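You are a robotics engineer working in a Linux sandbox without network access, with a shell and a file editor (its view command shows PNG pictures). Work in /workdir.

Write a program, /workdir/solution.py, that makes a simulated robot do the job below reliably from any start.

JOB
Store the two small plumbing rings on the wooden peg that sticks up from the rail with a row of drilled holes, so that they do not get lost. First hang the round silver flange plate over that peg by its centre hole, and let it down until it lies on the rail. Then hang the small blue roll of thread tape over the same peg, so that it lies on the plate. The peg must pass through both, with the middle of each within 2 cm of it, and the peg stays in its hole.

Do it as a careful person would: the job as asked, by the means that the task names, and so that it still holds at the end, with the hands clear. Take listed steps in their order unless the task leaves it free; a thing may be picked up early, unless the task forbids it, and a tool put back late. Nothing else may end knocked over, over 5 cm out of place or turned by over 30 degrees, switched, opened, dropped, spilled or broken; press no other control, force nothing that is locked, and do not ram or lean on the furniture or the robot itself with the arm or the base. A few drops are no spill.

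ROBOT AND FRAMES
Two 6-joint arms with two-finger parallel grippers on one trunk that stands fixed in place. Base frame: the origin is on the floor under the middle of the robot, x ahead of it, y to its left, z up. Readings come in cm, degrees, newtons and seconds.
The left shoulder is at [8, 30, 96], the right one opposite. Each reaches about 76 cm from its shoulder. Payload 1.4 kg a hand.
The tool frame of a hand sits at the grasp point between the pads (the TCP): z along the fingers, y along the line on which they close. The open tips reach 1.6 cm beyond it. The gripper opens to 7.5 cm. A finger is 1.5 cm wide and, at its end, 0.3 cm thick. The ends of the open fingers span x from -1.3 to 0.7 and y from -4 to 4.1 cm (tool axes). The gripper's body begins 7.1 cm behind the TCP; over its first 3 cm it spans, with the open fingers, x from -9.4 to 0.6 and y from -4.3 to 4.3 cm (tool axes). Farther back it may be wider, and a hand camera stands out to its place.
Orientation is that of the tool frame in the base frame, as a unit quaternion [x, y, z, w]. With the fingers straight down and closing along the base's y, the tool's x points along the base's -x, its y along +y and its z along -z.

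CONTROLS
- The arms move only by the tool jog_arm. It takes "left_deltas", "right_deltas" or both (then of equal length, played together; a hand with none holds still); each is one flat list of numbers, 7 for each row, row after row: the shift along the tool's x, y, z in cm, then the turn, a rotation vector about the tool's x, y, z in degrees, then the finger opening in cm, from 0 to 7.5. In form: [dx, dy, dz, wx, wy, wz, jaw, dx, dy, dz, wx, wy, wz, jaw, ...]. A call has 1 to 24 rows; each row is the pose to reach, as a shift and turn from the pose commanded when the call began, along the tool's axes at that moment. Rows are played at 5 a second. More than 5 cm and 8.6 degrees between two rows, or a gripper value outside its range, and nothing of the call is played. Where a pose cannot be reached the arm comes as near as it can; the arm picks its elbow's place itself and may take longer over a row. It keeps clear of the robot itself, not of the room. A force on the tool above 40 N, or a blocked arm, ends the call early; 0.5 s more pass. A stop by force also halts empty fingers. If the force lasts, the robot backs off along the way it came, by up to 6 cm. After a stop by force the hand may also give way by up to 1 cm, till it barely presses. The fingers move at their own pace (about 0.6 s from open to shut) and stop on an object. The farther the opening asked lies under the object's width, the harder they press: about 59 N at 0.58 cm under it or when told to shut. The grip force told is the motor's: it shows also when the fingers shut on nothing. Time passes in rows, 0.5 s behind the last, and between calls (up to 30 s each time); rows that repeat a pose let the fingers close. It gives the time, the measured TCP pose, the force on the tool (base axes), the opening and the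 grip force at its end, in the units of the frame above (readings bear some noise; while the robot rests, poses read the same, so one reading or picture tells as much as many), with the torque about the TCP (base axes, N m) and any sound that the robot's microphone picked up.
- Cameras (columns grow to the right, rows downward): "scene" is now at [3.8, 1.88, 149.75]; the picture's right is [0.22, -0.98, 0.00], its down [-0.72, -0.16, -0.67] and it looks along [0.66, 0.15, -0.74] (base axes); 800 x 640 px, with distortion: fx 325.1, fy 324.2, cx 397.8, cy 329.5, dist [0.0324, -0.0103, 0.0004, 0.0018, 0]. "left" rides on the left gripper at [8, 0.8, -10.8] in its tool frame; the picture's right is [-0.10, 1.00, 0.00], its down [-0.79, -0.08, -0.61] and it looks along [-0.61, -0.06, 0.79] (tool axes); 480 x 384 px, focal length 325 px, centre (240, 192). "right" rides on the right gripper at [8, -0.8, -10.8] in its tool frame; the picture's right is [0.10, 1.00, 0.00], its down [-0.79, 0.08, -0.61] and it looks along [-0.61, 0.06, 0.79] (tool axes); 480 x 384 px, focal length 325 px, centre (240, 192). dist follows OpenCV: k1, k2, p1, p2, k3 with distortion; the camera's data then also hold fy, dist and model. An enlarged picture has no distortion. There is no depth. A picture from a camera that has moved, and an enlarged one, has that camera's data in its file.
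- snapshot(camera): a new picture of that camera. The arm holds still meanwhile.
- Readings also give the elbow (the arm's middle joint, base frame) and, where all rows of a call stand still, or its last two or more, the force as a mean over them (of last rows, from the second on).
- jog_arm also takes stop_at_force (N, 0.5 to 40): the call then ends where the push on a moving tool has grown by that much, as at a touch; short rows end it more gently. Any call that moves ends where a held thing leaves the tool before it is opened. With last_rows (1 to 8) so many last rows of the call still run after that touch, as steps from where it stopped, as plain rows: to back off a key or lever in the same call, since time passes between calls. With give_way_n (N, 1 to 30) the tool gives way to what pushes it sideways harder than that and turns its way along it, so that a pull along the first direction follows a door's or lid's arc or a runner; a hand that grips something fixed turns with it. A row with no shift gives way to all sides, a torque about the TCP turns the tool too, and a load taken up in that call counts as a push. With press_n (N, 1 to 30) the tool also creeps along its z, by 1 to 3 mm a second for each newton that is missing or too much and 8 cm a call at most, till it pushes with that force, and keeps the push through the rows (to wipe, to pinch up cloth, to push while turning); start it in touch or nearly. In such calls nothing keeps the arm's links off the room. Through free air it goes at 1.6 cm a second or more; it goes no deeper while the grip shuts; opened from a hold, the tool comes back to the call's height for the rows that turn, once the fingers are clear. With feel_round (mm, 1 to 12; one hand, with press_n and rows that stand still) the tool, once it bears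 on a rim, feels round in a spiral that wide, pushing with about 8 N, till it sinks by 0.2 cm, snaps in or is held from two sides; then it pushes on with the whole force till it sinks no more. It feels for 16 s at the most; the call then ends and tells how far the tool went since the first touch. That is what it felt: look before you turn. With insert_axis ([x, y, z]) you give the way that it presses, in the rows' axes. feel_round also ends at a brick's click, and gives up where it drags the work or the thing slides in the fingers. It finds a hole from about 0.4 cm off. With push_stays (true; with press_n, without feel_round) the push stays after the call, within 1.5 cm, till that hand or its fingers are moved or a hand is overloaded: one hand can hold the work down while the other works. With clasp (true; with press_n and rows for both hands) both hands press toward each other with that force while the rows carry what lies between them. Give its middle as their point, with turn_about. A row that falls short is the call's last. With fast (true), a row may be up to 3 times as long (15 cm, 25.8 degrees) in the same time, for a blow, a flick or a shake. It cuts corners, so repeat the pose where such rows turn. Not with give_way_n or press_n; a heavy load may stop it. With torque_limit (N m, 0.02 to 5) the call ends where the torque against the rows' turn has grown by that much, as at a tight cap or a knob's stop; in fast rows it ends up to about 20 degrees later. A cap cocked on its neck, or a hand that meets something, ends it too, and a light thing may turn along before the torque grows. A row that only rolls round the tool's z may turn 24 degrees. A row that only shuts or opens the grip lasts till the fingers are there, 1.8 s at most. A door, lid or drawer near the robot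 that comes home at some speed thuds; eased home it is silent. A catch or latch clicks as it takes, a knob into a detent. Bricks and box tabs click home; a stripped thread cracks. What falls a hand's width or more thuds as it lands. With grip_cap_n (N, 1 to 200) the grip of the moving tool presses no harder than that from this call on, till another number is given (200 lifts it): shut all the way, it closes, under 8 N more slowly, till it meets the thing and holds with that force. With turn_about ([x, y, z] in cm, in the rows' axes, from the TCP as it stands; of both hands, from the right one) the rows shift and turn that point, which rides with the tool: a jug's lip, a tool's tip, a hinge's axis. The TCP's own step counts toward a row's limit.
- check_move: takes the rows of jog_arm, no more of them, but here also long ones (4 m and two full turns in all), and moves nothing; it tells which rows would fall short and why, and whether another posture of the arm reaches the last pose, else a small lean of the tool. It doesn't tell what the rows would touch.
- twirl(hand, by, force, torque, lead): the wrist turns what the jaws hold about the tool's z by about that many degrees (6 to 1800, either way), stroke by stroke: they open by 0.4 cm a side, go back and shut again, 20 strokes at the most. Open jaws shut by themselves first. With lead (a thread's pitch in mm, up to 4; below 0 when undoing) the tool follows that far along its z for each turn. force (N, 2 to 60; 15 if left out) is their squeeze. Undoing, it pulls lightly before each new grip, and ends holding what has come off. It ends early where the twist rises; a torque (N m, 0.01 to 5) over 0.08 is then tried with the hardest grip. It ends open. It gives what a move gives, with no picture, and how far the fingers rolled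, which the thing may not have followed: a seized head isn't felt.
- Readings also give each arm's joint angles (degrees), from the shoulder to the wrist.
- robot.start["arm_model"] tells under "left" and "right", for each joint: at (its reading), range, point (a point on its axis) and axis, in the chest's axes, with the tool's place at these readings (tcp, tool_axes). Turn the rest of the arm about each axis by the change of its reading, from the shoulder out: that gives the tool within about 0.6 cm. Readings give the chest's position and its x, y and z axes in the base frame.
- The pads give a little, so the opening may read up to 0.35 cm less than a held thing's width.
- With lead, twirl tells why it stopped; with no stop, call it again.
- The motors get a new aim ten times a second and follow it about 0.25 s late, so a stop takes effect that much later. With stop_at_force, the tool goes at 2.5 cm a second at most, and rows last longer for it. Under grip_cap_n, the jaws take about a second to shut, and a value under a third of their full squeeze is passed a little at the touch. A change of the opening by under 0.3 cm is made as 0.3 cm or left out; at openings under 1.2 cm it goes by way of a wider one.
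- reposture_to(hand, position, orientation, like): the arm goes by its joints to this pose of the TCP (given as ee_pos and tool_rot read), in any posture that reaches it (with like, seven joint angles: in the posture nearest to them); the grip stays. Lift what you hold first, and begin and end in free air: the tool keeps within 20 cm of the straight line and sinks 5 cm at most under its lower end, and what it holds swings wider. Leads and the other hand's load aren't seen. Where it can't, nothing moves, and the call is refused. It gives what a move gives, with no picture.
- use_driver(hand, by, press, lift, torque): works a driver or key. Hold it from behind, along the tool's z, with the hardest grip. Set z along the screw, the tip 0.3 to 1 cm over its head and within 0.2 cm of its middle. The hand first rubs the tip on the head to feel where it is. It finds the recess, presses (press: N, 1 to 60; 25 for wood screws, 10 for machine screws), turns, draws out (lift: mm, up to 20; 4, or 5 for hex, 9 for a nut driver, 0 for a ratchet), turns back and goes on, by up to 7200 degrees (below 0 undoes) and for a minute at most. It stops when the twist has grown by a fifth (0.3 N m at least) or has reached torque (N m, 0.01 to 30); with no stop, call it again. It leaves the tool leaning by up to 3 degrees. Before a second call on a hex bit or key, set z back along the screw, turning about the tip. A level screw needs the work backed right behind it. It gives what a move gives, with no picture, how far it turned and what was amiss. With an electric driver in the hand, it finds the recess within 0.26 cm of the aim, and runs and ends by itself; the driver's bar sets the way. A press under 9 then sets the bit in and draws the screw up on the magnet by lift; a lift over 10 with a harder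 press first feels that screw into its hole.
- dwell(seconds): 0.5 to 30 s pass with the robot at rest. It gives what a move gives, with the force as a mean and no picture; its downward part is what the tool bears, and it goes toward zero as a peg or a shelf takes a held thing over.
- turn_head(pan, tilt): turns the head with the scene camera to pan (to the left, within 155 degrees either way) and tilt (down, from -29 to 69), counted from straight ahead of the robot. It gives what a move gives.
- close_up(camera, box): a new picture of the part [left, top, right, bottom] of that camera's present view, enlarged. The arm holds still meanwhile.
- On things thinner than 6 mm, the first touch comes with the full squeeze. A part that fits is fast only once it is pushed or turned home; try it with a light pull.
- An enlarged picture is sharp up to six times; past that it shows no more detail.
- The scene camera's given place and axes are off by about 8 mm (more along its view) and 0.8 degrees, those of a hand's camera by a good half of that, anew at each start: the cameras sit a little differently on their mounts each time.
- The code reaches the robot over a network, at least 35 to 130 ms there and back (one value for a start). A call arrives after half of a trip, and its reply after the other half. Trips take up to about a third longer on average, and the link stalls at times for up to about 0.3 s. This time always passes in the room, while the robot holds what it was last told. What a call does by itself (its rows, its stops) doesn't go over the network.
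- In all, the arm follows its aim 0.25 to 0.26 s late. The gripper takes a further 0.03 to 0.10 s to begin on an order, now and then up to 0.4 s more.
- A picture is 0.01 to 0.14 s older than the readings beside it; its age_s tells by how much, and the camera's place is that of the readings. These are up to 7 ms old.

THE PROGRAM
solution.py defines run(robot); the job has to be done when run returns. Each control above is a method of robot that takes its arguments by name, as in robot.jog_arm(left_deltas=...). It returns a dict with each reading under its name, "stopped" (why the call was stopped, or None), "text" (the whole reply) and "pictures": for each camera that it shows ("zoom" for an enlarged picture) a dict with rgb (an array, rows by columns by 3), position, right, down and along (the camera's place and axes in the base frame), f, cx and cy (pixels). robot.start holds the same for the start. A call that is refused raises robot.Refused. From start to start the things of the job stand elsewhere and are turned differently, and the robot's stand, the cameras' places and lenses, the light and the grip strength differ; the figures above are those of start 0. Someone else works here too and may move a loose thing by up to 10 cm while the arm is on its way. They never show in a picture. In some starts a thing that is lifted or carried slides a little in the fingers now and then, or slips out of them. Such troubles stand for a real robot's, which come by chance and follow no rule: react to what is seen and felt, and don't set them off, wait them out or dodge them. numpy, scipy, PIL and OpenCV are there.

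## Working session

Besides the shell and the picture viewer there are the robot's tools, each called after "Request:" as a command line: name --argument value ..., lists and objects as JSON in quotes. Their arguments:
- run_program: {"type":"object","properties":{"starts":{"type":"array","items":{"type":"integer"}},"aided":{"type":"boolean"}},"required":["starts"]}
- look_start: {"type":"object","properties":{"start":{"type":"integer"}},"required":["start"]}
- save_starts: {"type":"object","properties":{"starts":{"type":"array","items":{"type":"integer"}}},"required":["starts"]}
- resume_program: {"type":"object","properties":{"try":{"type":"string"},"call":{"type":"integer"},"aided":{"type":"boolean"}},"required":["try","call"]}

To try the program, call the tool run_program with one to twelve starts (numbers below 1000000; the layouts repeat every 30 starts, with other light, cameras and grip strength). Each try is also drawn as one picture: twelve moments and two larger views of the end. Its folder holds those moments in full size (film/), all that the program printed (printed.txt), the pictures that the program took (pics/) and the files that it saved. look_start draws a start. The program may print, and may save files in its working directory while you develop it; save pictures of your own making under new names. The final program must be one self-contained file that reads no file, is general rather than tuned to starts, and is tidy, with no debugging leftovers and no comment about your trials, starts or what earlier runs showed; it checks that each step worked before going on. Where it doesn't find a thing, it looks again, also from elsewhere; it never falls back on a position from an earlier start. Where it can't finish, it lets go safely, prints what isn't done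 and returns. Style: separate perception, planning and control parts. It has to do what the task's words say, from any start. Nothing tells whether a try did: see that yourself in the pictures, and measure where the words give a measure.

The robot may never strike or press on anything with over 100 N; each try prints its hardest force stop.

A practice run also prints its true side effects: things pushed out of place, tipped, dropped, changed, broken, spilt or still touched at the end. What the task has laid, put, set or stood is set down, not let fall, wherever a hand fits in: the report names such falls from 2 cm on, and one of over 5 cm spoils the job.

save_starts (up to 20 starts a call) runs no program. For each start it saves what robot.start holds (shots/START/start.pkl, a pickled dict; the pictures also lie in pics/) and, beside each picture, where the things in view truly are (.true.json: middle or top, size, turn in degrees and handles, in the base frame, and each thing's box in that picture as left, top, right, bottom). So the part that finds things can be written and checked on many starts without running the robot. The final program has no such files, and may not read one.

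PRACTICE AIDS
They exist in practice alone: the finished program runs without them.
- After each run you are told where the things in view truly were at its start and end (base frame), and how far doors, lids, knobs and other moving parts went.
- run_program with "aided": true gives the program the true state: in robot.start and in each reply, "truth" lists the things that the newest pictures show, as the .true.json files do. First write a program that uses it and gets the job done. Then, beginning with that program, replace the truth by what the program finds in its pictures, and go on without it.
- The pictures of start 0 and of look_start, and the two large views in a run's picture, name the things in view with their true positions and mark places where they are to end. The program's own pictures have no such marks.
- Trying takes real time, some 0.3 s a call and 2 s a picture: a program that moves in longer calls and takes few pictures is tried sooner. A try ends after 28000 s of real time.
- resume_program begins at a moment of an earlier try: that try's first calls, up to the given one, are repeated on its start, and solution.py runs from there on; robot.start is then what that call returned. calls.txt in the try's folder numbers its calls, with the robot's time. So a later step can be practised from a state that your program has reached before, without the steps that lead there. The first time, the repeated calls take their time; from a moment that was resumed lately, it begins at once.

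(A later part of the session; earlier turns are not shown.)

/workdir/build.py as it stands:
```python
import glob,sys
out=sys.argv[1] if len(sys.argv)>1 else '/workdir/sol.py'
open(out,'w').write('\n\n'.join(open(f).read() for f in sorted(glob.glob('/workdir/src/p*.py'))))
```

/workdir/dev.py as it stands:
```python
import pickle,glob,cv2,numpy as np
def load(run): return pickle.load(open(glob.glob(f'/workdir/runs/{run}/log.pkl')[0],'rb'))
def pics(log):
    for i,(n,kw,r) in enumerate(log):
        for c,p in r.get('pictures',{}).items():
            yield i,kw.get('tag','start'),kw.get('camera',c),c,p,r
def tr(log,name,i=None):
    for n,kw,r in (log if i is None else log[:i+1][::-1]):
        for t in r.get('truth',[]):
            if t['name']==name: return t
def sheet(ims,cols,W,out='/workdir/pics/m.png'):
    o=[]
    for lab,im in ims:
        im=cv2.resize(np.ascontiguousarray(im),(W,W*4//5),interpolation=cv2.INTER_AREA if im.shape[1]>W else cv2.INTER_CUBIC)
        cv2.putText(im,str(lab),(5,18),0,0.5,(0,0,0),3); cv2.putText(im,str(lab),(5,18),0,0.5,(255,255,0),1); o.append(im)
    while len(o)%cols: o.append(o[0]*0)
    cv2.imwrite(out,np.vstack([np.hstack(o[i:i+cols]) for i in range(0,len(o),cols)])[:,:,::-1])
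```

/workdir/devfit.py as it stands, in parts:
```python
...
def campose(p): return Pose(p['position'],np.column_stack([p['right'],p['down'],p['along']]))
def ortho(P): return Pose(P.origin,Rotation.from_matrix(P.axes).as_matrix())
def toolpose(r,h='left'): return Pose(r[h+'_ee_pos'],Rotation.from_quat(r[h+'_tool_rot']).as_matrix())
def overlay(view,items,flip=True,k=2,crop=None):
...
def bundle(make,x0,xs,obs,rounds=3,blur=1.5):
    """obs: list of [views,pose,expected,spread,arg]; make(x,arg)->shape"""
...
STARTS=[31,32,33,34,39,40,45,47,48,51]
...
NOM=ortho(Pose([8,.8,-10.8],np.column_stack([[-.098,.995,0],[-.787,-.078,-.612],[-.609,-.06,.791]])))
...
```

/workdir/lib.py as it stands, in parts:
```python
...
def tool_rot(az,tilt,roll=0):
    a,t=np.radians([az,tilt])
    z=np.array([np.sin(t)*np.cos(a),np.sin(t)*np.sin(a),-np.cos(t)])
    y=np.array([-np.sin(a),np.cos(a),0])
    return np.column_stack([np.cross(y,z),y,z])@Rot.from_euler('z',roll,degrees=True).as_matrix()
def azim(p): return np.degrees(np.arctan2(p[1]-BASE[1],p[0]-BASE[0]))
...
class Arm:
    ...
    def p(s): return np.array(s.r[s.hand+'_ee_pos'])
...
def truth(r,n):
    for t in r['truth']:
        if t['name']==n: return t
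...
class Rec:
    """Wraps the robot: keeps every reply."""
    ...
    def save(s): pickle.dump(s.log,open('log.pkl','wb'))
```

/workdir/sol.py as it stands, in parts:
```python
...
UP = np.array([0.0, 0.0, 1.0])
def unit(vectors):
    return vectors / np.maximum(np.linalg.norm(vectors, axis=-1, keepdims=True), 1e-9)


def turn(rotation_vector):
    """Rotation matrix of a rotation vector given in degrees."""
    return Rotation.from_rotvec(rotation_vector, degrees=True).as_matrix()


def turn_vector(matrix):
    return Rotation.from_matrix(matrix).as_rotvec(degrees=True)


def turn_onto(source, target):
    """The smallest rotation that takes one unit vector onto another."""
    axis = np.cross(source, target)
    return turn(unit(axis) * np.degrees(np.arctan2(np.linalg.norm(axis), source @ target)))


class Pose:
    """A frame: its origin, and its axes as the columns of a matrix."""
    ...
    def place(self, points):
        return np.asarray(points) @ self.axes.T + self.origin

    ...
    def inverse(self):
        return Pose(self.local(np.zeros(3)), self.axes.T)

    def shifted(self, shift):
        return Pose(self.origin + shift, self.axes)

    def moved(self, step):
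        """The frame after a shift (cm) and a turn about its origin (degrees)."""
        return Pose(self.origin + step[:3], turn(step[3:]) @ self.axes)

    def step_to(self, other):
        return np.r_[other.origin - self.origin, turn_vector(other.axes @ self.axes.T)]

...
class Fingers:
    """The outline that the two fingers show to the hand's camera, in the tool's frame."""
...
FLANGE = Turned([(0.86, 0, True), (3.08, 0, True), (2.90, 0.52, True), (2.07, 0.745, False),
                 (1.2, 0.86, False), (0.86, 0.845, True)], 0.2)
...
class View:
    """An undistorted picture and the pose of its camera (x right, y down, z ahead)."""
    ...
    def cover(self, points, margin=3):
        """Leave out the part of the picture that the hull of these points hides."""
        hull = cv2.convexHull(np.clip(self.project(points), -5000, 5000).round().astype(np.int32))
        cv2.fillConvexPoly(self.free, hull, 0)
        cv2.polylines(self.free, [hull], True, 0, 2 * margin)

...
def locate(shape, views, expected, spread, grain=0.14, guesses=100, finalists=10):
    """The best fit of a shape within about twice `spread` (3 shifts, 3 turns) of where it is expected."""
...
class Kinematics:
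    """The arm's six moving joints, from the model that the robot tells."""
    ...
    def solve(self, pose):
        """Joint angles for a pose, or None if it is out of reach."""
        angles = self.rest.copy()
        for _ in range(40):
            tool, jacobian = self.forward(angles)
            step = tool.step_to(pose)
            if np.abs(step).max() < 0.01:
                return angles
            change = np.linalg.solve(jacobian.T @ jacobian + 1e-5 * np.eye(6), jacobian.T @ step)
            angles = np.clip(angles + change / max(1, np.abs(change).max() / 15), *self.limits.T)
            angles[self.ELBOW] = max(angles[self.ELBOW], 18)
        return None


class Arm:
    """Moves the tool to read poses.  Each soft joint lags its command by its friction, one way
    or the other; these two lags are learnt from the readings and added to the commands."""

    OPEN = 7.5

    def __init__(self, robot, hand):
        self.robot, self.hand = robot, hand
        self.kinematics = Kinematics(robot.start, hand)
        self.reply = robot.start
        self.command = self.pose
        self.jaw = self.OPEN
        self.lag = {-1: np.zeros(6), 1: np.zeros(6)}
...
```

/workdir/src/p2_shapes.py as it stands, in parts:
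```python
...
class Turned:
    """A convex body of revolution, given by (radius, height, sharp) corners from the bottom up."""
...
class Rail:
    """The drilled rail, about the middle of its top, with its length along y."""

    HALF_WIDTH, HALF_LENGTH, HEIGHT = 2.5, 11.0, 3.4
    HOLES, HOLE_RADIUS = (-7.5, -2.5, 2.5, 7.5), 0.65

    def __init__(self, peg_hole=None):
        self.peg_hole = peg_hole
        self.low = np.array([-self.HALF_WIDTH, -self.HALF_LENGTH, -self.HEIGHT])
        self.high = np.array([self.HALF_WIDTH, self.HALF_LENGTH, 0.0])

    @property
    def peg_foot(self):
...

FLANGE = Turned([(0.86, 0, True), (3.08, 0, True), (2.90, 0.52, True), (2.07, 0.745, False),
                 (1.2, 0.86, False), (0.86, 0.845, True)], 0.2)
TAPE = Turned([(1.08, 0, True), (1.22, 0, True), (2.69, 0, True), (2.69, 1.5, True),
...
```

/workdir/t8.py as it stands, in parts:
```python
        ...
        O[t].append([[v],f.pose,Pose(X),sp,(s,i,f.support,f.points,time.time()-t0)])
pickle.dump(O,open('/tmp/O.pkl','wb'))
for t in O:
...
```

```bash
cd /workdir; cat > t9.py <<'E'
from devfit import *
import pickle,sol
O=pickle.load(open('/tmp/O.pkl','rb'))
def mkr(x,a=None):
    class R(Rail):
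        HALF_WIDTH,HALF_LENGTH,HEIGHT=x[0],x[1],x[2]; HOLE_RADIUS=x[3]
        def edges(s,eye):
            sol.PEG=Turned([(x[4],0,True),(x[4],x[5],True),(x[6],x[7],True),(0,x[7],False)],.2001)
            return Rail.edges(s,eye)
    return R(2.5)
obs=[o for o in O['peg'] if not(o[4][0]==45 and o[4][1]>27)]
x=bundle(mkr,[2.51,11.01,3.41,.65,.5,2.68,.38,2.8],[.1,.1,.1,.1,.1,.1,.1,.1],obs,4)
for s in STARTS: print(s,' | '.join(' '.join(f'{x:.2f}' for x in o[2].step_to(o[1])) for o in obs if o[4][0]==s and o[4][1]>27))
sheet([(o[4][:2],overlay(o[0][0],[(mkr(x),o[1])])) for o in obs if o[4][0] in(31,48) and o[4][1]>31],2,840)
def mkt(x,a=None): return Turned([(x[0],0,True),(x[1],0,True),(2.69,0,True),(2.69,x[2],True),(x[1],x[2],True),(x[0],x[2],True)],.2)
bundle(mkt,[1.08,1.22,1.51],[.1,.1,.1],O['tape'],3)
def mk(x,arg=None): return Turned([(.86,0,True),(3.08,0,True),(x[0],x[1],True),(x[2],x[3],False),(x[4],x[5],False),(x[6],x[7],True)],.2)
bundle(mk,[2.9,.52,2.07,.745,1.2,.86,.86,.845],[.1]*8,[o for o in O['flange'] if o[4][2]>.6],3)
E
python t9.py
```

```text
0 support 0.682 0.603 [ 2.521 10.967  3.361  0.608  0.481  2.683  0.395  2.798]
1 support 0.737 0.679 [ 2.524 10.963  3.34   0.572  0.48   2.691  0.399  2.807]
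2 support 0.759 0.697 [ 2.512 10.966  3.325  0.548  0.48   2.701  0.398  2.818]
3 support 0.77 0.72 [ 2.499 10.969  3.309  0.532  0.48   2.708  0.396  2.825]
sd [0.012 0.011 0.01  0.003 0.002 0.005 0.006 0.004]
31 0.30 0.13 -0.40 -0.03 0.94 -0.32 | 0.31 0.15 -0.36 0.16 1.00 0.03 | 0.29 0.15 -0.39 -0.06 0.84 -0.40 | 0.26 0.17 -0.38 0.18 0.90 0.24
32 0.25 -0.03 0.15 -0.57 -0.18 0.33 | 0.20 -0.01 0.17 -0.36 0.08 0.61 | 0.32 -0.00 0.17 -0.49 -0.51 0.46 | 0.25 0.02 0.20 -0.40 -0.16 0.75
33 0.59 -0.28 1.98 -0.64 -4.59 -0.88 | 0.49 -0.13 1.70 -0.38 -4.07 -0.26 | 0.41 -0.21 1.76 -0.61 -4.42 -0.74 | 0.43 -0.21 1.75 -0.55 -4.23 -0.50
34 0.35 0.28 0.40 0.81 -1.68 -1.56 | 0.28 0.30 0.42 0.93 -1.44 -1.27 | 0.30 0.29 0.41 0.86 -1.65 -1.61 | 0.25 0.30 0.41 0.98 -1.44 -1.24
39 0.27 -0.52 0.75 -3.44 -1.12 3.06 | 0.17 -0.49 0.77 -3.34 -0.88 3.00 | 0.25 -0.53 0.76 -3.44 -1.13 3.05 | 0.16 -0.50 0.78 -3.27 -0.94 3.18
40 0.30 -0.13 0.38 -1.64 -0.68 0.99 | 0.25 -0.12 0.41 -1.35 -0.62 1.52 | 0.26 -0.15 0.47 -1.67 -0.86 0.76 | 0.24 -0.15 0.45 -1.42 -0.74 1.37
45 
47 0.26 -0.19 1.35 -3.01 -2.79 -0.48 | 0.16 -0.16 1.37 -2.91 -2.42 -0.55 | 0.18 -0.17 1.35 -3.07 -2.79 -0.84 | 0.15 -0.16 1.36 -2.81 -2.62 -0.15
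48 0.29 -0.27 0.82 -0.54 -2.52 0.43 | 0.25 -0.26 0.82 -0.35 -2.24 0.80 | 0.24 -0.24 0.92 -0.55 -2.58 0.71 | 0.25 -0.23 0.91 -0.35 -2.50 1.00
51 0.30 -0.02 0.53 -3.53 -0.63 -0.42 | 0.22 -0.01 0.55 -3.32 -0.41 -0.12 | 0.33 -0.01 0.56 -3.46 -0.70 -0.37 | 0.24 0.02 0.56 -3.35 -0.52 -0.40
0 support 0.877 0.814 [1.081 1.226 1.511]
1 support 0.878 0.806 [1.081 1.229 1.511]
2 support 0.878 0.8 [1.081 1.231 1.511]
sd [0.005 0.004 0.004]
0 support 0.755 0.662 [2.896 0.516 2.061 0.74  1.2   0.86  0.864 0.838]
1 support 0.758 0.667 [2.894 0.514 2.057 0.737 1.2   0.86  0.865 0.835]
2 support 0.757 0.668 [2.894 0.513 2.055 0.737 1.2   0.86  0.867 0.833]
sd [0.004 0.004 0.091 0.024 0.1   0.1   0.004 0.005]
```

View /workdir/pics/m.png

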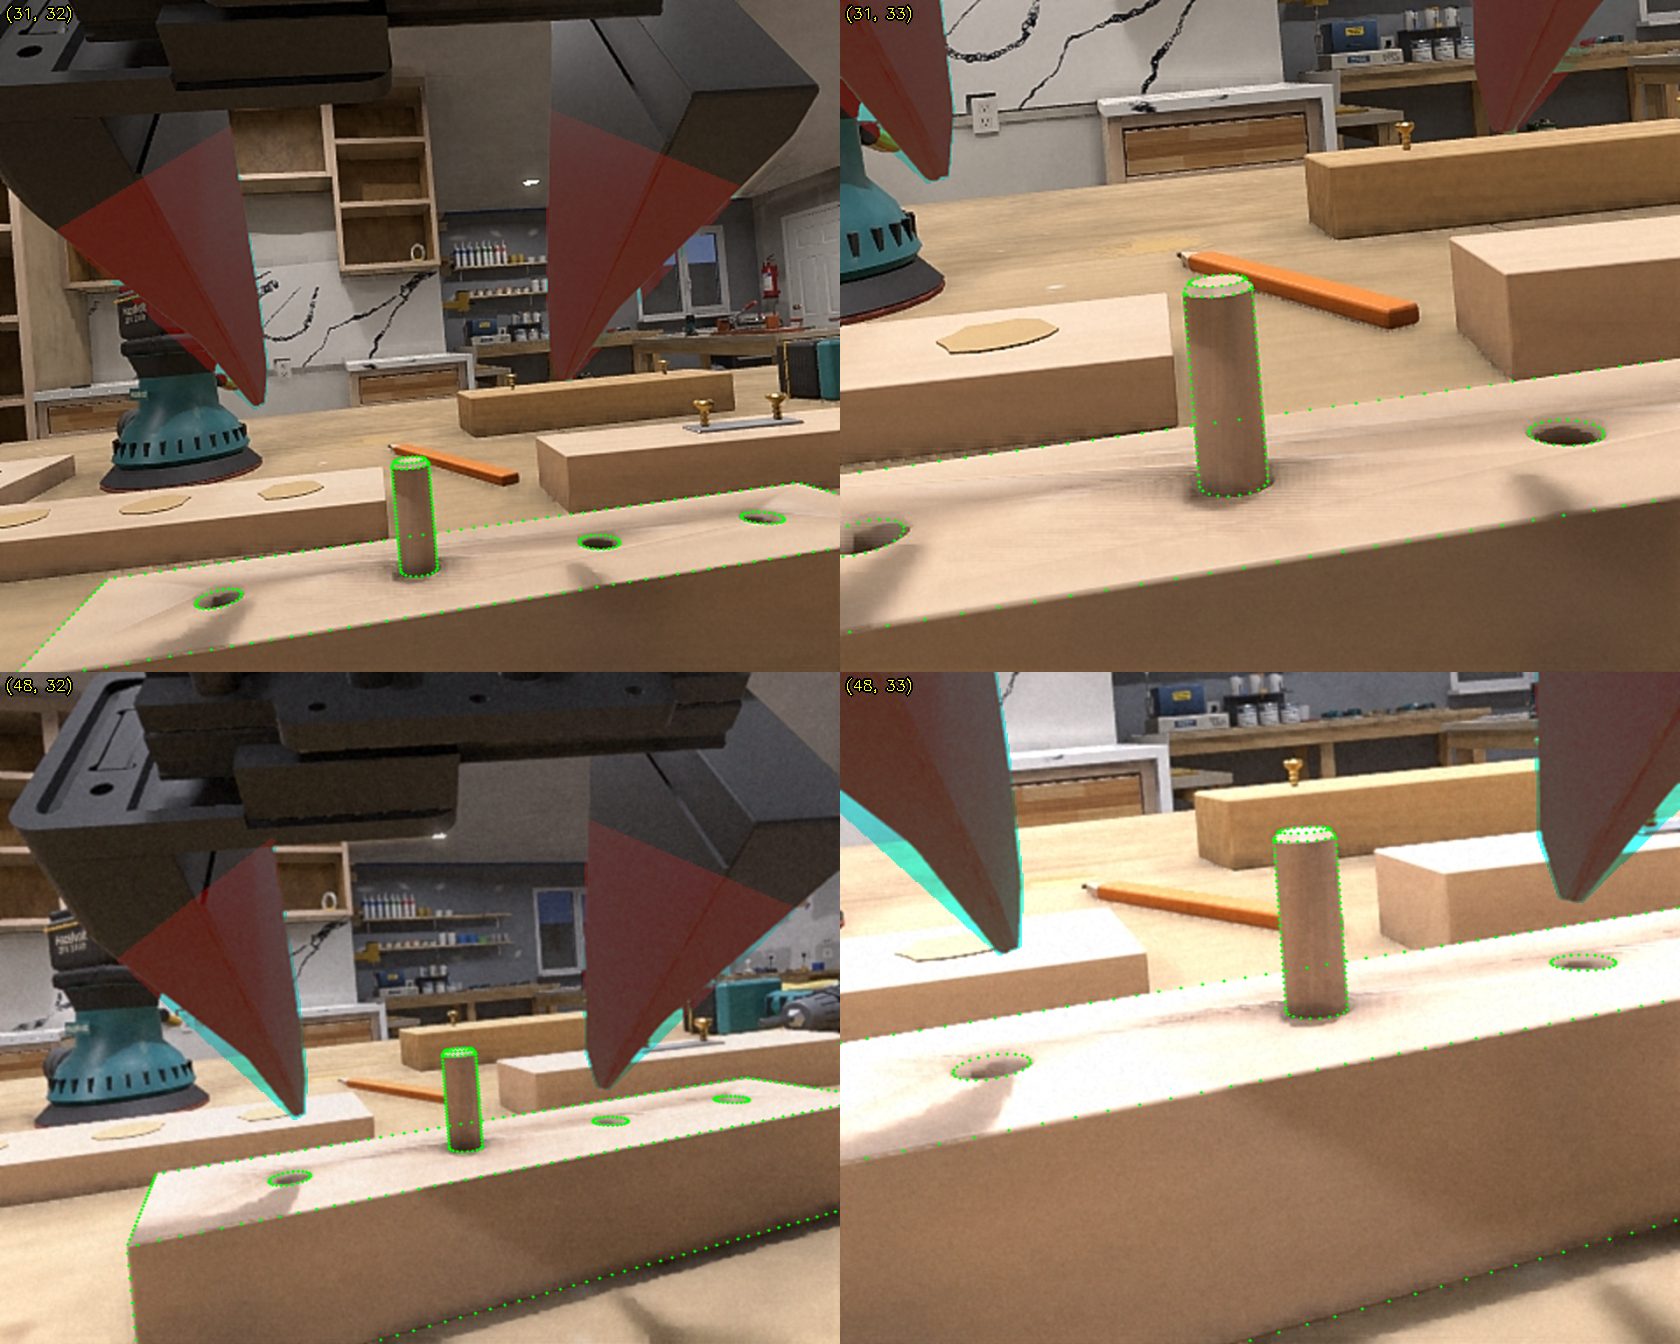

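```bash
cd /workdir; sed -i 's/HALF_WIDTH, HALF_LENGTH, HEIGHT = 2.5, 11.0, 3.4/HALF_WIDTH, HALF_LENGTH, HEIGHT = 2.5, 10.98, 3.33/; s/(-7.5, -2.5, 2.5, 7.5), 0.65/(-7.5, -2.5, 2.5, 7.5), 0.52/; s/PEG = Turned(.*/PEG = Turned([(0.48, 0, True), (0.48, 2.7, True), (0.395, 2.82, True), (0, 2.82, False)], 0.2)/; s/(2.90, 0.52, True), (2.07, 0.745, False)/(2.895, 0.515, True), (2.06, 0.74, False)/; s/(0.86, 0.845, True)/(0.865, 0.835, True)/; s/1.22, /1.23, /g' src/p2_shapes.py; python build.py
cat > t10.py <<'E'
from devfit import *
from lib import tool_rot,azim
for s in (48,51):
    log=load(f'010_start{s}'); last=None
    for n,kw,r in log[:17]:
        if 'left_ee_pos' in r: 
            P=toolpose(r); 
            if n=='snapshot' and kw['camera']=='left': print('   drift since jog',last.step_to(P).round(2))
            last=P
        if 'left' in r.get('pictures',{}): print(s,n,NOM.step_to(P.inverse()@ortho(campose(r['pictures']['left']))).round(2),r['pictures']['left']['age_s'])
K=Kinematics(log[0][2],'left')
for X,zs in [((65,23.5),(94.8,98,100)),((65,13.5),(94.8,98,100)),((70,23.5),(94.8,98,100)),((70,18.5),(94.8,98,100)),((70,13.5),(94.8,98,100)),((60,-5),(91.5,94,96)),((60,0),(91.5,94,96)),((55,5),(91.5,94,96))]:
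    o=[]
    for z in zs:
        row=[]
        for t in (44,48,52,56,60):
            R=tool_rot(azim(X),t); tip=np.array([.5,0,1.6]); p=np.r_[X,z]-np.r_[(R@tip)[:2],0]
            q=K.solve(Pose(p,R)); row.append('--' if q is None else f'{q[2]:.0f}')
        o.append(f'z{z}: '+' '.join(row))
    print(X,' | '.join(o))
import pickle
print([ (pickle.load(open(f'shots/{k}/start.pkl','rb'))['chest position'],pickle.load(open(f'shots/{k}/start.pkl','rb'))['head pan, tilt']) for k in range(0,30,4)])
E
python t10.py
```

```text
48 start [0.18 0.06 0.21 0.05 0.04 0.08] 0.027
48 snapshot [ 0.22  0.07  0.19  0.11  0.04 -0.01] 0.044
48 snapshot [0.18 0.05 0.17 0.12 0.04 0.  ] 0.026
48 snapshot [ 0.24  0.2   0.19 -0.01  0.06 -0.11] 0.035
51 start [-0.04 -0.09  0.18 -0.07  0.01 -0.04] 0.044
51 snapshot [-0.1  -0.13  0.14  0.04  0.08  0.03] 0.021
51 snapshot [-0.08 -0.1   0.18 -0.07 -0.01  0.01] 0.052
51 snapshot [-0.09 -0.12  0.12  0.01  0.08 -0.02] 0.03
(65, 23.5) z94.8: 62 71 78 85 91 | z98: 54 64 72 80 86 | z100: 47 59 68 76 83
(65, 13.5) z94.8: 51 62 71 78 84 | z98: 40 54 64 72 80 | z100: 29 48 59 68 76
(70, 23.5) z94.8: -- 43 55 65 72 | z98: -- 28 47 58 67 | z100: -- -- 39 53 63
(70, 18.5) z94.8: -- 36 51 61 69 | z98: -- -- 41 54 64 | z100: -- -- 32 49 59
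(70, 13.5) z94.8: -- -- 43 55 64 | z98: -- -- 30 47 58 | z100: -- -- -- 40 53
(60, -5) z91.5: 36 51 61 70 76 | z94: 23 45 57 66 73 | z96: -- 38 52 62 70
(60, 0) z91.5: 56 66 74 80 86 | z94: 50 61 70 77 84 | z96: 44 57 66 74 81
(55, 5) z91.5: 85 92 98 103 108 | z94: 82 88 94 100 105 | z96: 78 85 91 97 103
[([-0.02, 0.0, 96.0], [12.6, 47.7]), ([0.01, -0.0, 95.99], [2.1, 58.5]), ([0.0, -0.01, 96.01], [13.8, 50.2]), ([-0.0, -0.01, 96.0], [20.3, 47.6]), ([0.0, -0.0, 96.0], [-0.7, 41.0]), ([0.01, 0.0, 95.99], [7.3, 38.7]), ([-0.02, -0.01, 96.02], [10.5, 50.2]), ([0.0, 0.01, 96.0], [11.7, 55.5])]
```

```bash
cd /workdir; cat > t11.py <<'E'
import json,glob,numpy as np
for k in range(30):
    f=[g for g in glob.glob(f'shots/{k}/**/*scene*.true.json',recursive=True)][0]
    T=json.load(open(f)); T=T if isinstance(T,list) else T.get('things',T)
    d={t['name']:t for t in T}
    F=np.array(d['pipe flange']['centre']); t=np.array(d['thread tape']['centre'])
    print(k,F[:2],(t-F)[:2].round(1),end=' | ' if k%3<2 else '\n')
E
python t11.py
```

```text
0 [55.  5.] [9.5 0.8] | 1 [60.  5.] [-2.8  7.4] | 2 [60.  5.] [-2.3 15.9]
3 [60.  0.] [0.9 9.9] | 4 [55.  0.] [-4.3 11.8] | 5 [55.  0.] [ 1.6 14.8]
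6 [60.  5.] [ 0.2 16.2] | 7 [55.  0.] [ 1.9 14.3] | 8 [55.  0.] [-1.6  8.7]
9 [55. -5.] [-3.8 10.9] | 10 [60.  5.] [ 1.7 12. ] | 11 [55.  0.] [ 2.4 14.5]
12 [55.  0.] [ 2.1 13.3] | 13 [55.  0.] [ 1.3 15.5] | 14 [55. -5.] [-2.3 11. ]
15 [60. -5.] [-3.9 15.2] | 16 [55. -5.] [ 1.2 12.5] | 17 [55. -5.] [ 2.4 12.4]
18 [60. -5.] [-1.3 10.6] | 19 [55.  0.] [ 2.3 11.5] | 20 [55.  0.] [ 0.8 13.3]
21 [55.  0.] [-1.4 17.1] | 22 [55.  0.] [-4.5 15.7] | 23 [55.  0.] [-4.4 12.3]
24 [55. -5.] [-3.7 13. ] | 25 [55. -5.] [2.4 9. ] | 26 [55. -5.] [-0.1 12.9]
27 [60.  0.] [-1.2 15. ] | 28 [55.  0.] [-4.3 17. ] | 29 [55. -5.] [ 0.8 13.5]
```

```bash
cd /workdir; python - <<'E'
s=open('src/p6_arm.py').read()
i=s.index('class Arm:')
s=s[:i]+'''class Hand:
    """An arm with its gripper and camera.

    Its poses are the readings, turned by `skew`: the sag of the arm, as told by
    level things that the camera has seen.
    """

    OPEN = 7.5

    def __init__(self, robot, name):
        self.robot, self.name = robot, name
        self.kinematics = Kinematics(robot.start, name)
        self.reply = robot.start
        self.skew = np.eye(3)
        self.home = self.command = self.read_pose
        self.jaw = self.OPEN
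        self.mount = self.home.inverse() @ camera_pose(robot.start["pictures"][name])

    def reading(self, what):
        return self.reply[f"{self.name}_{what}"]

    @property
    def read_pose(self):
        return Pose(self.reading("ee_pos"), Rotation.from_quat(self.reading("tool_rot")).as_matrix())

    @property
    def pose(self):
        read = self.read_pose
        return Pose(read.origin, self.skew @ read.axes)

    def as_read(self, pose):
        return Pose(pose.origin, self.skew.T @ pose.axes)

    def reaches(self, pose, bend=36):
        return self.kinematics.reaches(self.as_read(pose), bend)

    # ---- seeing

    def look(self):
        """A new picture, with the fingers masked out."""
        self.reply = self.robot.snapshot(camera=self.name)
        view = View(self.reply["pictures"][self.name], self.pose @ self.mount)
        for outline in Fingers(self.reading("opening")).outlines:
            view.cover(self.pose.place(outline), 1)
        return view

    def calibrate(self):
        """Find where the camera truly sits, from the outline of the fingers."""
        self.reply = self.robot.snapshot(camera=self.name)
        fit = find_fingers(View(self.reply["pictures"][self.name], self.mount), self.reading("opening"))
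        if fit:
            self.mount = fit.inverse() @ self.mount
        return fit is not None

    def level_by(self, seen):
        """Correct the skew by a thing that lies level; give its pose after the correction."""
        correction = turn_onto(seen.axes[:, 2], UP)
        if np.linalg.norm(turn_vector(correction @ self.skew)) > 9:
            return seen
        self.skew = correction @ self.skew
        pivot = self.pose.origin
        return Pose(pivot + correction @ (seen.origin - pivot), correction @ seen.axes)

    # ---- moving

    def _play(self, commands, **options):
        while commands:
            rows = []
            for command in commands[:24]:
                relative = self.command.inverse() @ command
                rows += [*relative.origin, *turn_vector(relative.axes), self.jaw]
            self.reply = self.robot.jog_arm(**{f"{self.name}_deltas": [float(n) for n in rows]}, **options)
            self.command, commands = commands[:24][-1], commands[24:]
            if self.reply["stopped"] or np.linalg.norm(self.command.origin - self.read_pose.origin) > 4:
                self.command = self.read_pose
                return False
        return True

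    def _follow(self, commands, pace):
        rows, last = [], self.command
        for command in commands:
            step = last.step_to(command)
            count = int(np.ceil(max(np.linalg.norm(step[:3]) / pace, np.linalg.norm(step[3:]) / 5, 1)))
            rows += [self.kinematics.within_reach(last.moved(step * (k + 1) / count)) for k in range(count)]
            last = command
        return self._play(rows + rows[-1:])

    def travel(self, *poses, pace=2.0):
        """Go through poses in free air, to within the centimetre or so by which the joints lag."""
        return self._follow([self.as_read(pose) for pose in poses], pace)

    def nudge(self, pose, pace=0.4):
        """Make a short move, keeping the lag that the joints have now."""
        return self._follow([self.command.moved(self.read_pose.step_to(self.as_read(pose)))], pace)

    def grip(self, opening, force=200):
        self.jaw = opening
        return self._play([self.command] * 6, grip_cap_n=force)
'''
s=s.replace('''            angles[self.ELBOW] = max(angles[self.ELBOW], 18)
        return None
''','''            angles[self.ELBOW] = max(angles[self.ELBOW], 18)
        return None

    def reaches(self, pose, bend):
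        """Whether the arm gets there with its elbow still bent by that many degrees."""
        angles = self.solve(pose)
        return angles is not None and angles[self.ELBOW] >= bend

    def within_reach(self, pose):
        """The pose, drawn in toward the shoulder as far as is needed."""
        inward = unit((self.shoulder - pose.origin) * [1, 1, 0])
        for distance in np.arange(0, 12, 0.25):
            if self.reaches(pose.shifted(distance * inward), 26):
                return pose.shifted(distance * inward)
        return pose
''')
open('src/p6_arm.py','w').write(s)
E
cat > src/p4_find.py <<'E'
# --------------------------------------------------------------------------
# Perception: the things of the job
# --------------------------------------------------------------------------

def camera_pose(picture):
    axes = np.column_stack([picture["right"], picture["down"], picture["along"]])
    return Pose(picture["position"], Rotation.from_matrix(axes).as_matrix())


def find_fingers(view, opening):
    """Where the tool's frame lies in a view whose camera pose is given in that frame."""
    fit = locate(Fingers(opening), [view], Pose(np.zeros(3)), [0.7, 0.7, 0.8, 0.4, 0.4, 0.4], 0.12, 40, 6)
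    return fit.pose if fit.support > 0.75 else None
E
cat > src/p5_plan.py <<'E'
# --------------------------------------------------------------------------
# Planning
# --------------------------------------------------------------------------

TIP = np.array([0.5, 0.0, 1.6])


def tool_axes(heading, tilt):
    """Fingers tilted from straight down toward a heading, closing along a level line."""
    return turn(heading * UP) @ turn([0, 180 - tilt, 0])


def heading_of(vector):
    return np.degrees(np.arctan2(vector[1], vector[0]))


def tips_at(point, axes):
    """The tool's pose that puts the middle between the fingertips at a point."""
    return Pose(point - axes @ TIP, axes)
E
python build.py
cat > solution.py <<'E'
import sys,time; sys.path.insert(0,'/workdir')
from lib import Rec,truth
from sol import *
np.set_printoptions(linewidth=200,suppress=True,precision=2)
def run(robot):
    robot=Rec(robot)
    try: go(robot)
    finally: robot.save()
def go(robot):
    s=robot.start; H=Hand(robot,'left'); out=open('dbg.txt','w',1)
    def P(*a): print(*a,file=out)
    P(H.calibrate())
    ring=Pose(np.array(truth(s,'pipe flange')['centre'])*[1,1,0]+[0,0,90])
    az=heading_of(ring.origin-H.kinematics.shoulder); rad=turn(az*UP)[:,0]; lat=turn(az*UP)[:,1]
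    H.travel(H.pose.shifted([0,0,11]))
    H.travel(tips_at(ring.origin-6*rad+8*UP,tool_axes(az,47)),tips_at(ring.origin-2*rad+4*UP,tool_axes(az,47)),pace=3)
    def see(sp):
        v=H.look(); f=locate(FLANGE,[v],ring,sp,guesses=60 if sp[0]>1 else 25,finalists=10 if sp[0]>1 else 4); return f
    def rel(p): 
        d=H.pose.place(TIP)-p.origin; return np.array([d@rad,d@lat,d[2]])
    def tr():
        t=truth(H.reply,'pipe flange'); return (t['centre'],t['tilt']) if t else None
    f=see([1.5,1.5,1.5,3,3,.1]); ring=H.level_by(f.pose); P('first',round(f.support,2),ring.origin,turn_vector(H.skew))
    for cap,press,fwd,tilt in TRIALS:
        ax=tool_axes(az,tilt); robot.tag=f'{cap} {press} {fwd} {tilt}'; P('TRIAL',robot.tag)
        for h in (2.5,1.2,.3):
            H.nudge(tips_at(ring.origin+h*UP+fwd*rad,ax))
            if h>2: H.nudge(tips_at(ring.origin+2*UP+fwd*rad,ax))
            f=see([.4,.4,.5,1.5,1.5,.1]); ring=H.level_by(f.pose)
            P('  h',h,round(f.support,2),rel(ring),'rot',turn_vector(ax.T@H.pose.axes),ring.origin)
        H.nudge(tips_at(ring.origin-press*UP+fwd*rad,ax))
        f=see([.3,.3,.3,1,1,.1]); P('  down',round(f.support,2),rel(f.pose),'rot',turn_vector(ax.T@H.pose.axes),f.pose.origin,tr())
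        H.grip(0,cap); H.grip(0,cap)
        f=see([.4,.4,.3,2,2,.1]); P('  shut',round(f.support,2),rel(f.pose),round(f.pose.lean,1),H.reading('opening'),H.reading('gripper_force'),f.pose.origin,tr())
        held=H.pose.inverse()@f.pose; low=H.pose
        H.nudge(H.pose.shifted(3.5*UP+press*UP))
        ring0=ring; ring=H.pose@held
        f=see([.4,.4,.4,3,3,.1]); P('  up  ',round(f.support,2),rel(f.pose),round(f.pose.lean,1),H.reading('opening'),f.pose.origin,tr())
        if H.reading('opening')>5:
            a=H.command
            H._follow([a.shifted(3*lat),a.shifted(-2*lat),a],1.5); H._play([H.command]*24); ring=H.pose@held
            f=see([.4,.4,.4,3,3,.1]); P('  shook',round(f.support,2),rel(f.pose),round(f.pose.lean,1),H.reading('opening'),f.pose.origin,tr())
            for k in range(2): H.nudge(low.shifted(-.1*UP))
        H.grip(7.5); ring=ring0
        H.travel(tips_at(ring.origin-1*rad+5*UP,ax))
        f=see([1.5,1.5,1.5,2,2,.1]); ring=H.level_by(f.pose)
TRIALS=[(5,.2,0,46),(10,.2,0,46),(3,.2,0,46),(20,.2,0,46),(5,1,0,46)]
E
```

```text
(no output)
```

Request:
run_program --starts '[33]' --aided true

```text
start 33: the program crashed; ended at 0 s after 1 calls; force stops 0; side effects: none; picture: runs/013_start33/film.png
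truly, at the start (base frame, cm): pipe flange middle [60.0, 0.0, 90.5], turned 0.0 degrees; fitter's bench top top [98.0, 0.0, 90.0], turned 90.0 degrees; thread tape middle [60.9, 9.9, 90.7], turned 141.0 degrees; sanding disc middle [60.5, 27.0, 90.1], turned 0.0 degrees; hardware tray middle [66.0, -30.0, 91.5], turned 90.0 degrees; wood glue bottle middle [63.0, 42.0, 98.4], turned 60.0 degrees; shelf pin middle [64.3, -17.4, 90.8], turned -163.0 degrees; cup hinge middle [67.4, -30.4, 91.1], turned -171.0 degrees; cup hinge middle [67.5, -22.3, 91.1], turned -177.0 degrees; shelf pin middle [68.3, -17.5, 90.8], turned -171.0 degrees; cabinet knob middle [70.8, -37.3, 91.7], turned 95.0 degrees; joining peg middle [70.0, 18.5, 93.7], turned 0.0 degrees; dowelled rail middle [70.0, 16.0, 91.7], turned 90.0 degrees; shelf pin middle [71.7, -17.4, 90.8], turned -165.0 degrees; drawer pull middle [67.0, -60.0, 90.5], turned 97.0 degrees; drawer pull middle [73.0, -58.0, 90.5], turned 80.0 degrees
truly, at the end (base frame, cm): pipe flange middle [60.0, 0.0, 90.5], turned 0.0 degrees; fitter's bench top top [98.0, 0.0, 90.0], turned 90.0 degrees; thread tape middle [60.9, 9.9, 90.7], turned 141.0 degrees; sanding disc middle [60.5, 27.0, 90.1], turned 0.0 degrees; hardware tray middle [66.0, -30.0, 91.5], turned 90.0 degrees; wood glue bottle middle [63.0, 42.0, 98.4], turned 60.0 degrees; shelf pin middle [64.3, -17.4, 90.8], turned -163.0 degrees; cup hinge middle [67.4, -30.4, 91.1], turned -171.0 degrees; cup hinge middle [67.5, -22.3, 91.1], turned -177.0 degrees; shelf pin middle [68.3, -17.5, 90.8], turned -171.0 degrees; cabinet knob middle [70.8, -37.3, 91.7], turned 95.0 degrees; joining peg middle [70.0, 18.5, 93.7], turned 0.0 degrees; dowelled rail middle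 [70.0, 16.0, 91.7], turned 90.0 degrees; shelf pin middle [71.7, -17.4, 90.8], turned -165.0 degrees; drawer pull middle [67.0, -60.0, 90.5], turned 97.0 degrees; drawer pull middle [73.0, -58.0, 90.5], turned 80.0 degrees
Traceback (most recent call last):
  File "solution.py", line 7, in run
    try: go(robot)
         ~~^^^^^^^
  File "solution.py", line 12, in go
    P(H.calibrate())
      ~~~~~~~~~~~^^
  File "/workdir/sol.py", line 500, in calibrate
    fit = find_fingers(View(self.reply["pictures"][self.name], self.mount), self.reading("opening"))
                                                                            ~~~~~~~~~~~~^^^^^^^^^^^
  File "/workdir/sol.py", line 470, in reading
    return self.reply[f"{self.name}_{what}"]
           ~~~~~~~~~~^^^^^^^^^^^^^^^^^^^^^^^
KeyError: 'left_opening'
```

```bash
cd /workdir; cat runs/013_start33/dbg.txt | sed 's/  */ /g'
```

```text
(no output)
```

```bash
cd /workdir; python - <<'E'
s=open('src/p6_arm.py').read()
s=s.replace('''        self.reply = self.robot.snapshot(camera=self.name)
        view = View(self.reply["pictures"][self.name], self.pose @ self.mount)
''','''        view = View(self._picture(), self.pose @ self.mount)
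''').replace('''        self.reply = self.robot.snapshot(camera=self.name)
        fit = find_fingers(View(self.reply["pictures"][self.name], self.mount), self.reading("opening"))
''','''        fit = find_fingers(View(self._picture(), self.mount), self.reading("opening"))
''').replace('''    # ---- seeing

''','''    # ---- seeing

    def _picture(self):
        return self.robot.snapshot(camera=self.name)["pictures"][self.name]

''').replace("rows + rows[-1:])","rows + 2 * rows[-1:])")
open('src/p6_arm.py','w').write(s)
E
python build.py; sed -i "s/t=truth(H.reply,'pipe flange')/t=truth(robot.log[-1][2],'pipe flange')/" solution.py
```

```text
(no output)
```

Request:
run_program --starts '[33]' --aided true

```text
start 33: the program ran to its end; ended at 178 s after 89 calls; force stops 1, the hardest at 40 N; side effects: none; picture: runs/014_start33/film.png
truly, at the start (base frame, cm): pipe flange middle [60.0, 0.0, 90.5], turned 0.0 degrees; fitter's bench top top [98.0, 0.0, 90.0], turned 90.0 degrees; thread tape middle [60.9, 9.9, 90.7], turned 141.0 degrees; sanding disc middle [60.5, 27.0, 90.1], turned 0.0 degrees; hardware tray middle [66.0, -30.0, 91.5], turned 90.0 degrees; wood glue bottle middle [63.0, 42.0, 98.4], turned 60.0 degrees; shelf pin middle [64.3, -17.4, 90.8], turned -163.0 degrees; cup hinge middle [67.4, -30.4, 91.1], turned -171.0 degrees; cup hinge middle [67.5, -22.3, 91.1], turned -177.0 degrees; shelf pin middle [68.3, -17.5, 90.8], turned -171.0 degrees; cabinet knob middle [70.8, -37.3, 91.7], turned 95.0 degrees; joining peg middle [70.0, 18.5, 93.7], turned 0.0 degrees; dowelled rail middle [70.0, 16.0, 91.7], turned 90.0 degrees; shelf pin middle [71.7, -17.4, 90.8], turned -165.0 degrees; drawer pull middle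 [67.0, -60.0, 90.5], turned 97.0 degrees; drawer pull middle [73.0, -58.0, 90.5], turned 80.0 degrees
truly, at the end (base frame, cm): pipe flange middle [53.7, -8.9, 90.5], turned -12.0 degrees; fitter's bench top top [98.0, 0.0, 90.0], turned 90.0 degrees; thread tape middle [58.8, 14.5, 90.7], turned 150.0 degrees; dowelled rail middle [70.0, 16.0, 91.7], turned 90.0 degrees; joining peg middle [70.0, 18.5, 93.7], turned 0.0 degrees; sanding disc middle [60.5, 27.0, 90.1], turned 0.0 degrees; hardware tray middle [66.0, -30.0, 91.5], turned 90.0 degrees; hinge stile screw middle [84.2, 0.1, 94.5], slid to 0.0 (shut 0.0, open 1.4); hinge stile middle [84.0, -2.0, 91.6], turned 84.0 degrees; shelf pin middle [64.3, -17.4, 90.8], turned -163.0 degrees; hinge stile screw middle [83.8, -4.1, 94.5], slid to 0.0 (shut 0.0, open 1.4); cup hinge middle [67.4, -30.4, 91.1], turned -171.0 degrees; cup hinge middle [67.5, -22.3, 91.1], turned -177.0 degrees; shelf pin middle [68.3, -17.5, 90.8], turned -171.0 degrees; shelf pin middle [71.7, -17.4, 90.8], turned -165.0 degrees; wood glue bottle middle [63.0, 42.0, 98.4], turned 60.0 degrees
truly, parts that move: hinge stile screw slides from 0 (shut) to 14 (open) mm: 0 at the start, 0 to 0 on the way, 0 at the end
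```

```bash
cd /workdir; cat runs/014_start33/dbg.txt | sed 's/  */ /g'
```

```text
True
first 0.18 [60.44 -1.36 88.04] [-1.54 -7.17 0. ]
TRIAL 5 0.2 0 46
 h 2.5 0.07 [ 0.41 -0.07 3.12] rot [ 0.1 -2.96 0.17] [60.75 -1.2 89.05]
 h 1.2 0.18 [0.45 0.08 1.94] rot [ 0.51 -2.2 -0.34] [60.71 -1.4 90.09]
 h 0.3 0.17 [0.53 0.07 1.8 ] rot [-0.13 -2.07 0.04] [60.5 -1.31 90.05]
 down 0.19 [ 0.39 -0.22 1.82] rot [ 0.11 -2.02 -0.05] [60.72 -1.1 89.89] ([57.0, -4.5, 90.5], 0)
 shut 0.22 [ 1.37 -0.26 0.68] 2.4 3.63 4.3 [60.48 -1.03 90.57] ([56.9, -4.5, 90.5], 0)
 up 0.27 [1.15 0.69 0.34] 4.9 0.0 [59.55 -1.46 91.57] ([56.9, -4.5, 90.5], 0)
TRIAL 10 0.2 0 46
 h 2.5 0.22 [-1.06 -1.43 1.73] rot [ 0.4 -1.16 -0.81] [63.09 0.18 90.27]
 h 1.2 0.21 [-0.96 -1.39 1.65] rot [ 0.62 -0.94 -0.83] [63.5 1.38 90.27]
 h 0.3 0.19 [-0.61 -1.34 1.54] rot [ 1.33 -0.99 -0.18] [63.63 2.04 90.33]
 down 0.2 [-0.54 -1.33 1.52] rot [ 1.31 -0.94 0.06] [63.66 2.23 90.19] ([53.7, -8.9, 90.5], 0)
 shut 0.29 [0.11 0.79 0.55] 2.6 0.0 26.0 [63.36 2.07 91.08] ([53.7, -8.9, 90.5], 0)
 up 0.31 [0.24 0.85 0.28] 7.2 0.0 [62.06 2.65 91.54] ([53.7, -8.9, 90.5], 0)
TRIAL 3 0.2 0 46
 h 2.5 0.18 [-1.53 -0.22 1.69] rot [ 0.48 -1.43 -0.43] [64.73 2.41 90.08]
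 h 1.2 0.2 [-1.46 -0.1 1.57] rot [ 0.87 -1.96 -0.63] [64.67 2.33 90.18]
 h 0.3 0.21 [-1.55 -0.09 1.56] rot [ 0.67 -1.48 -0.64] [64.63 2.26 90.02]
 down 0.21 [-1.59 -0.08 1.57] rot [ 0.76 -1.5 -0.41] [64.57 2.08 89.9 ] ([53.7, -8.9, 90.5], 0)
 shut 0.28 [-1.4 -0.37 1.51] 4.1 6.51 2.7 [64.54 2.39 89.97] ([53.7, -8.9, 90.5], 0)
 up 0.23 [-1.2 0.6 0.32] 7.1 0.0 [62.02 2.41 91.5 ] ([53.7, -8.9, 90.5], 0)
TRIAL 20 0.2 0 46
 h 2.5 0.22 [-1.98 -0.49 1.67] rot [-0.21 -1.72 1.07] [65.04 3.57 90.17]
 h 1.2 0.18 [-1.89 -0.64 1.56] rot [ 0.2 -1.51 0.28] [64.84 3.87 90.17]
 h 0.3 0.22 [-1.73 -0.86 1.42] rot [ 0.78 -1.59 -0.15] [64.95 4.12 90.18]
 down 0.24 [-2.08 -0.93 1.38] rot [ 0.82 -1.25 -0.31] [65.06 4.18 90.05] ([53.7, -8.9, 90.5], 0)
 shut 0.28 [-2.02 0.18 0.5 ] 10.4 0.0 35.4 [64.77 2.91 90.97] ([53.7, -8.9, 90.5], 0)
 up 0.26 [-2.12 1.11 0.37] 15.6 0.0 [63.71 3.63 91.42] ([53.7, -8.9, 90.5], 0)
TRIAL 5 1 0 46
 h 2.5 0.25 [-3.86 -0.64 2.26] rot [ 0.29 -0.92 0.08] [66.29 6.8 92.81]
 h 1.2 0.29 [-3.75 -1.49 1.06] rot [ 0.27 0.56 -0.02] [66.52 7.63 92.36]
 h 0.3 0.26 [-2.9 -0.49 1.49] rot [-0.44 -1.41 -0.23] [66.48 7.67 92.32]
 down 0.29 [-2.85 -0.04 -0.47] rot [0.07 0.14 0.08] [66.3 7.35 92.1 ] ([53.7, -8.9, 90.5], 0)
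 shut 0.41 [-2.48 0.09 0.47] 10.1 0.0 41.2 [66.09 7.11 91.14] ([53.7, -8.9, 90.5], 0)
 up 0.27 [-2.52 0.77 0.14] 14.4 0.0 [63.82 7.34 93.96] ([53.7, -8.9, 90.5], 0)
```

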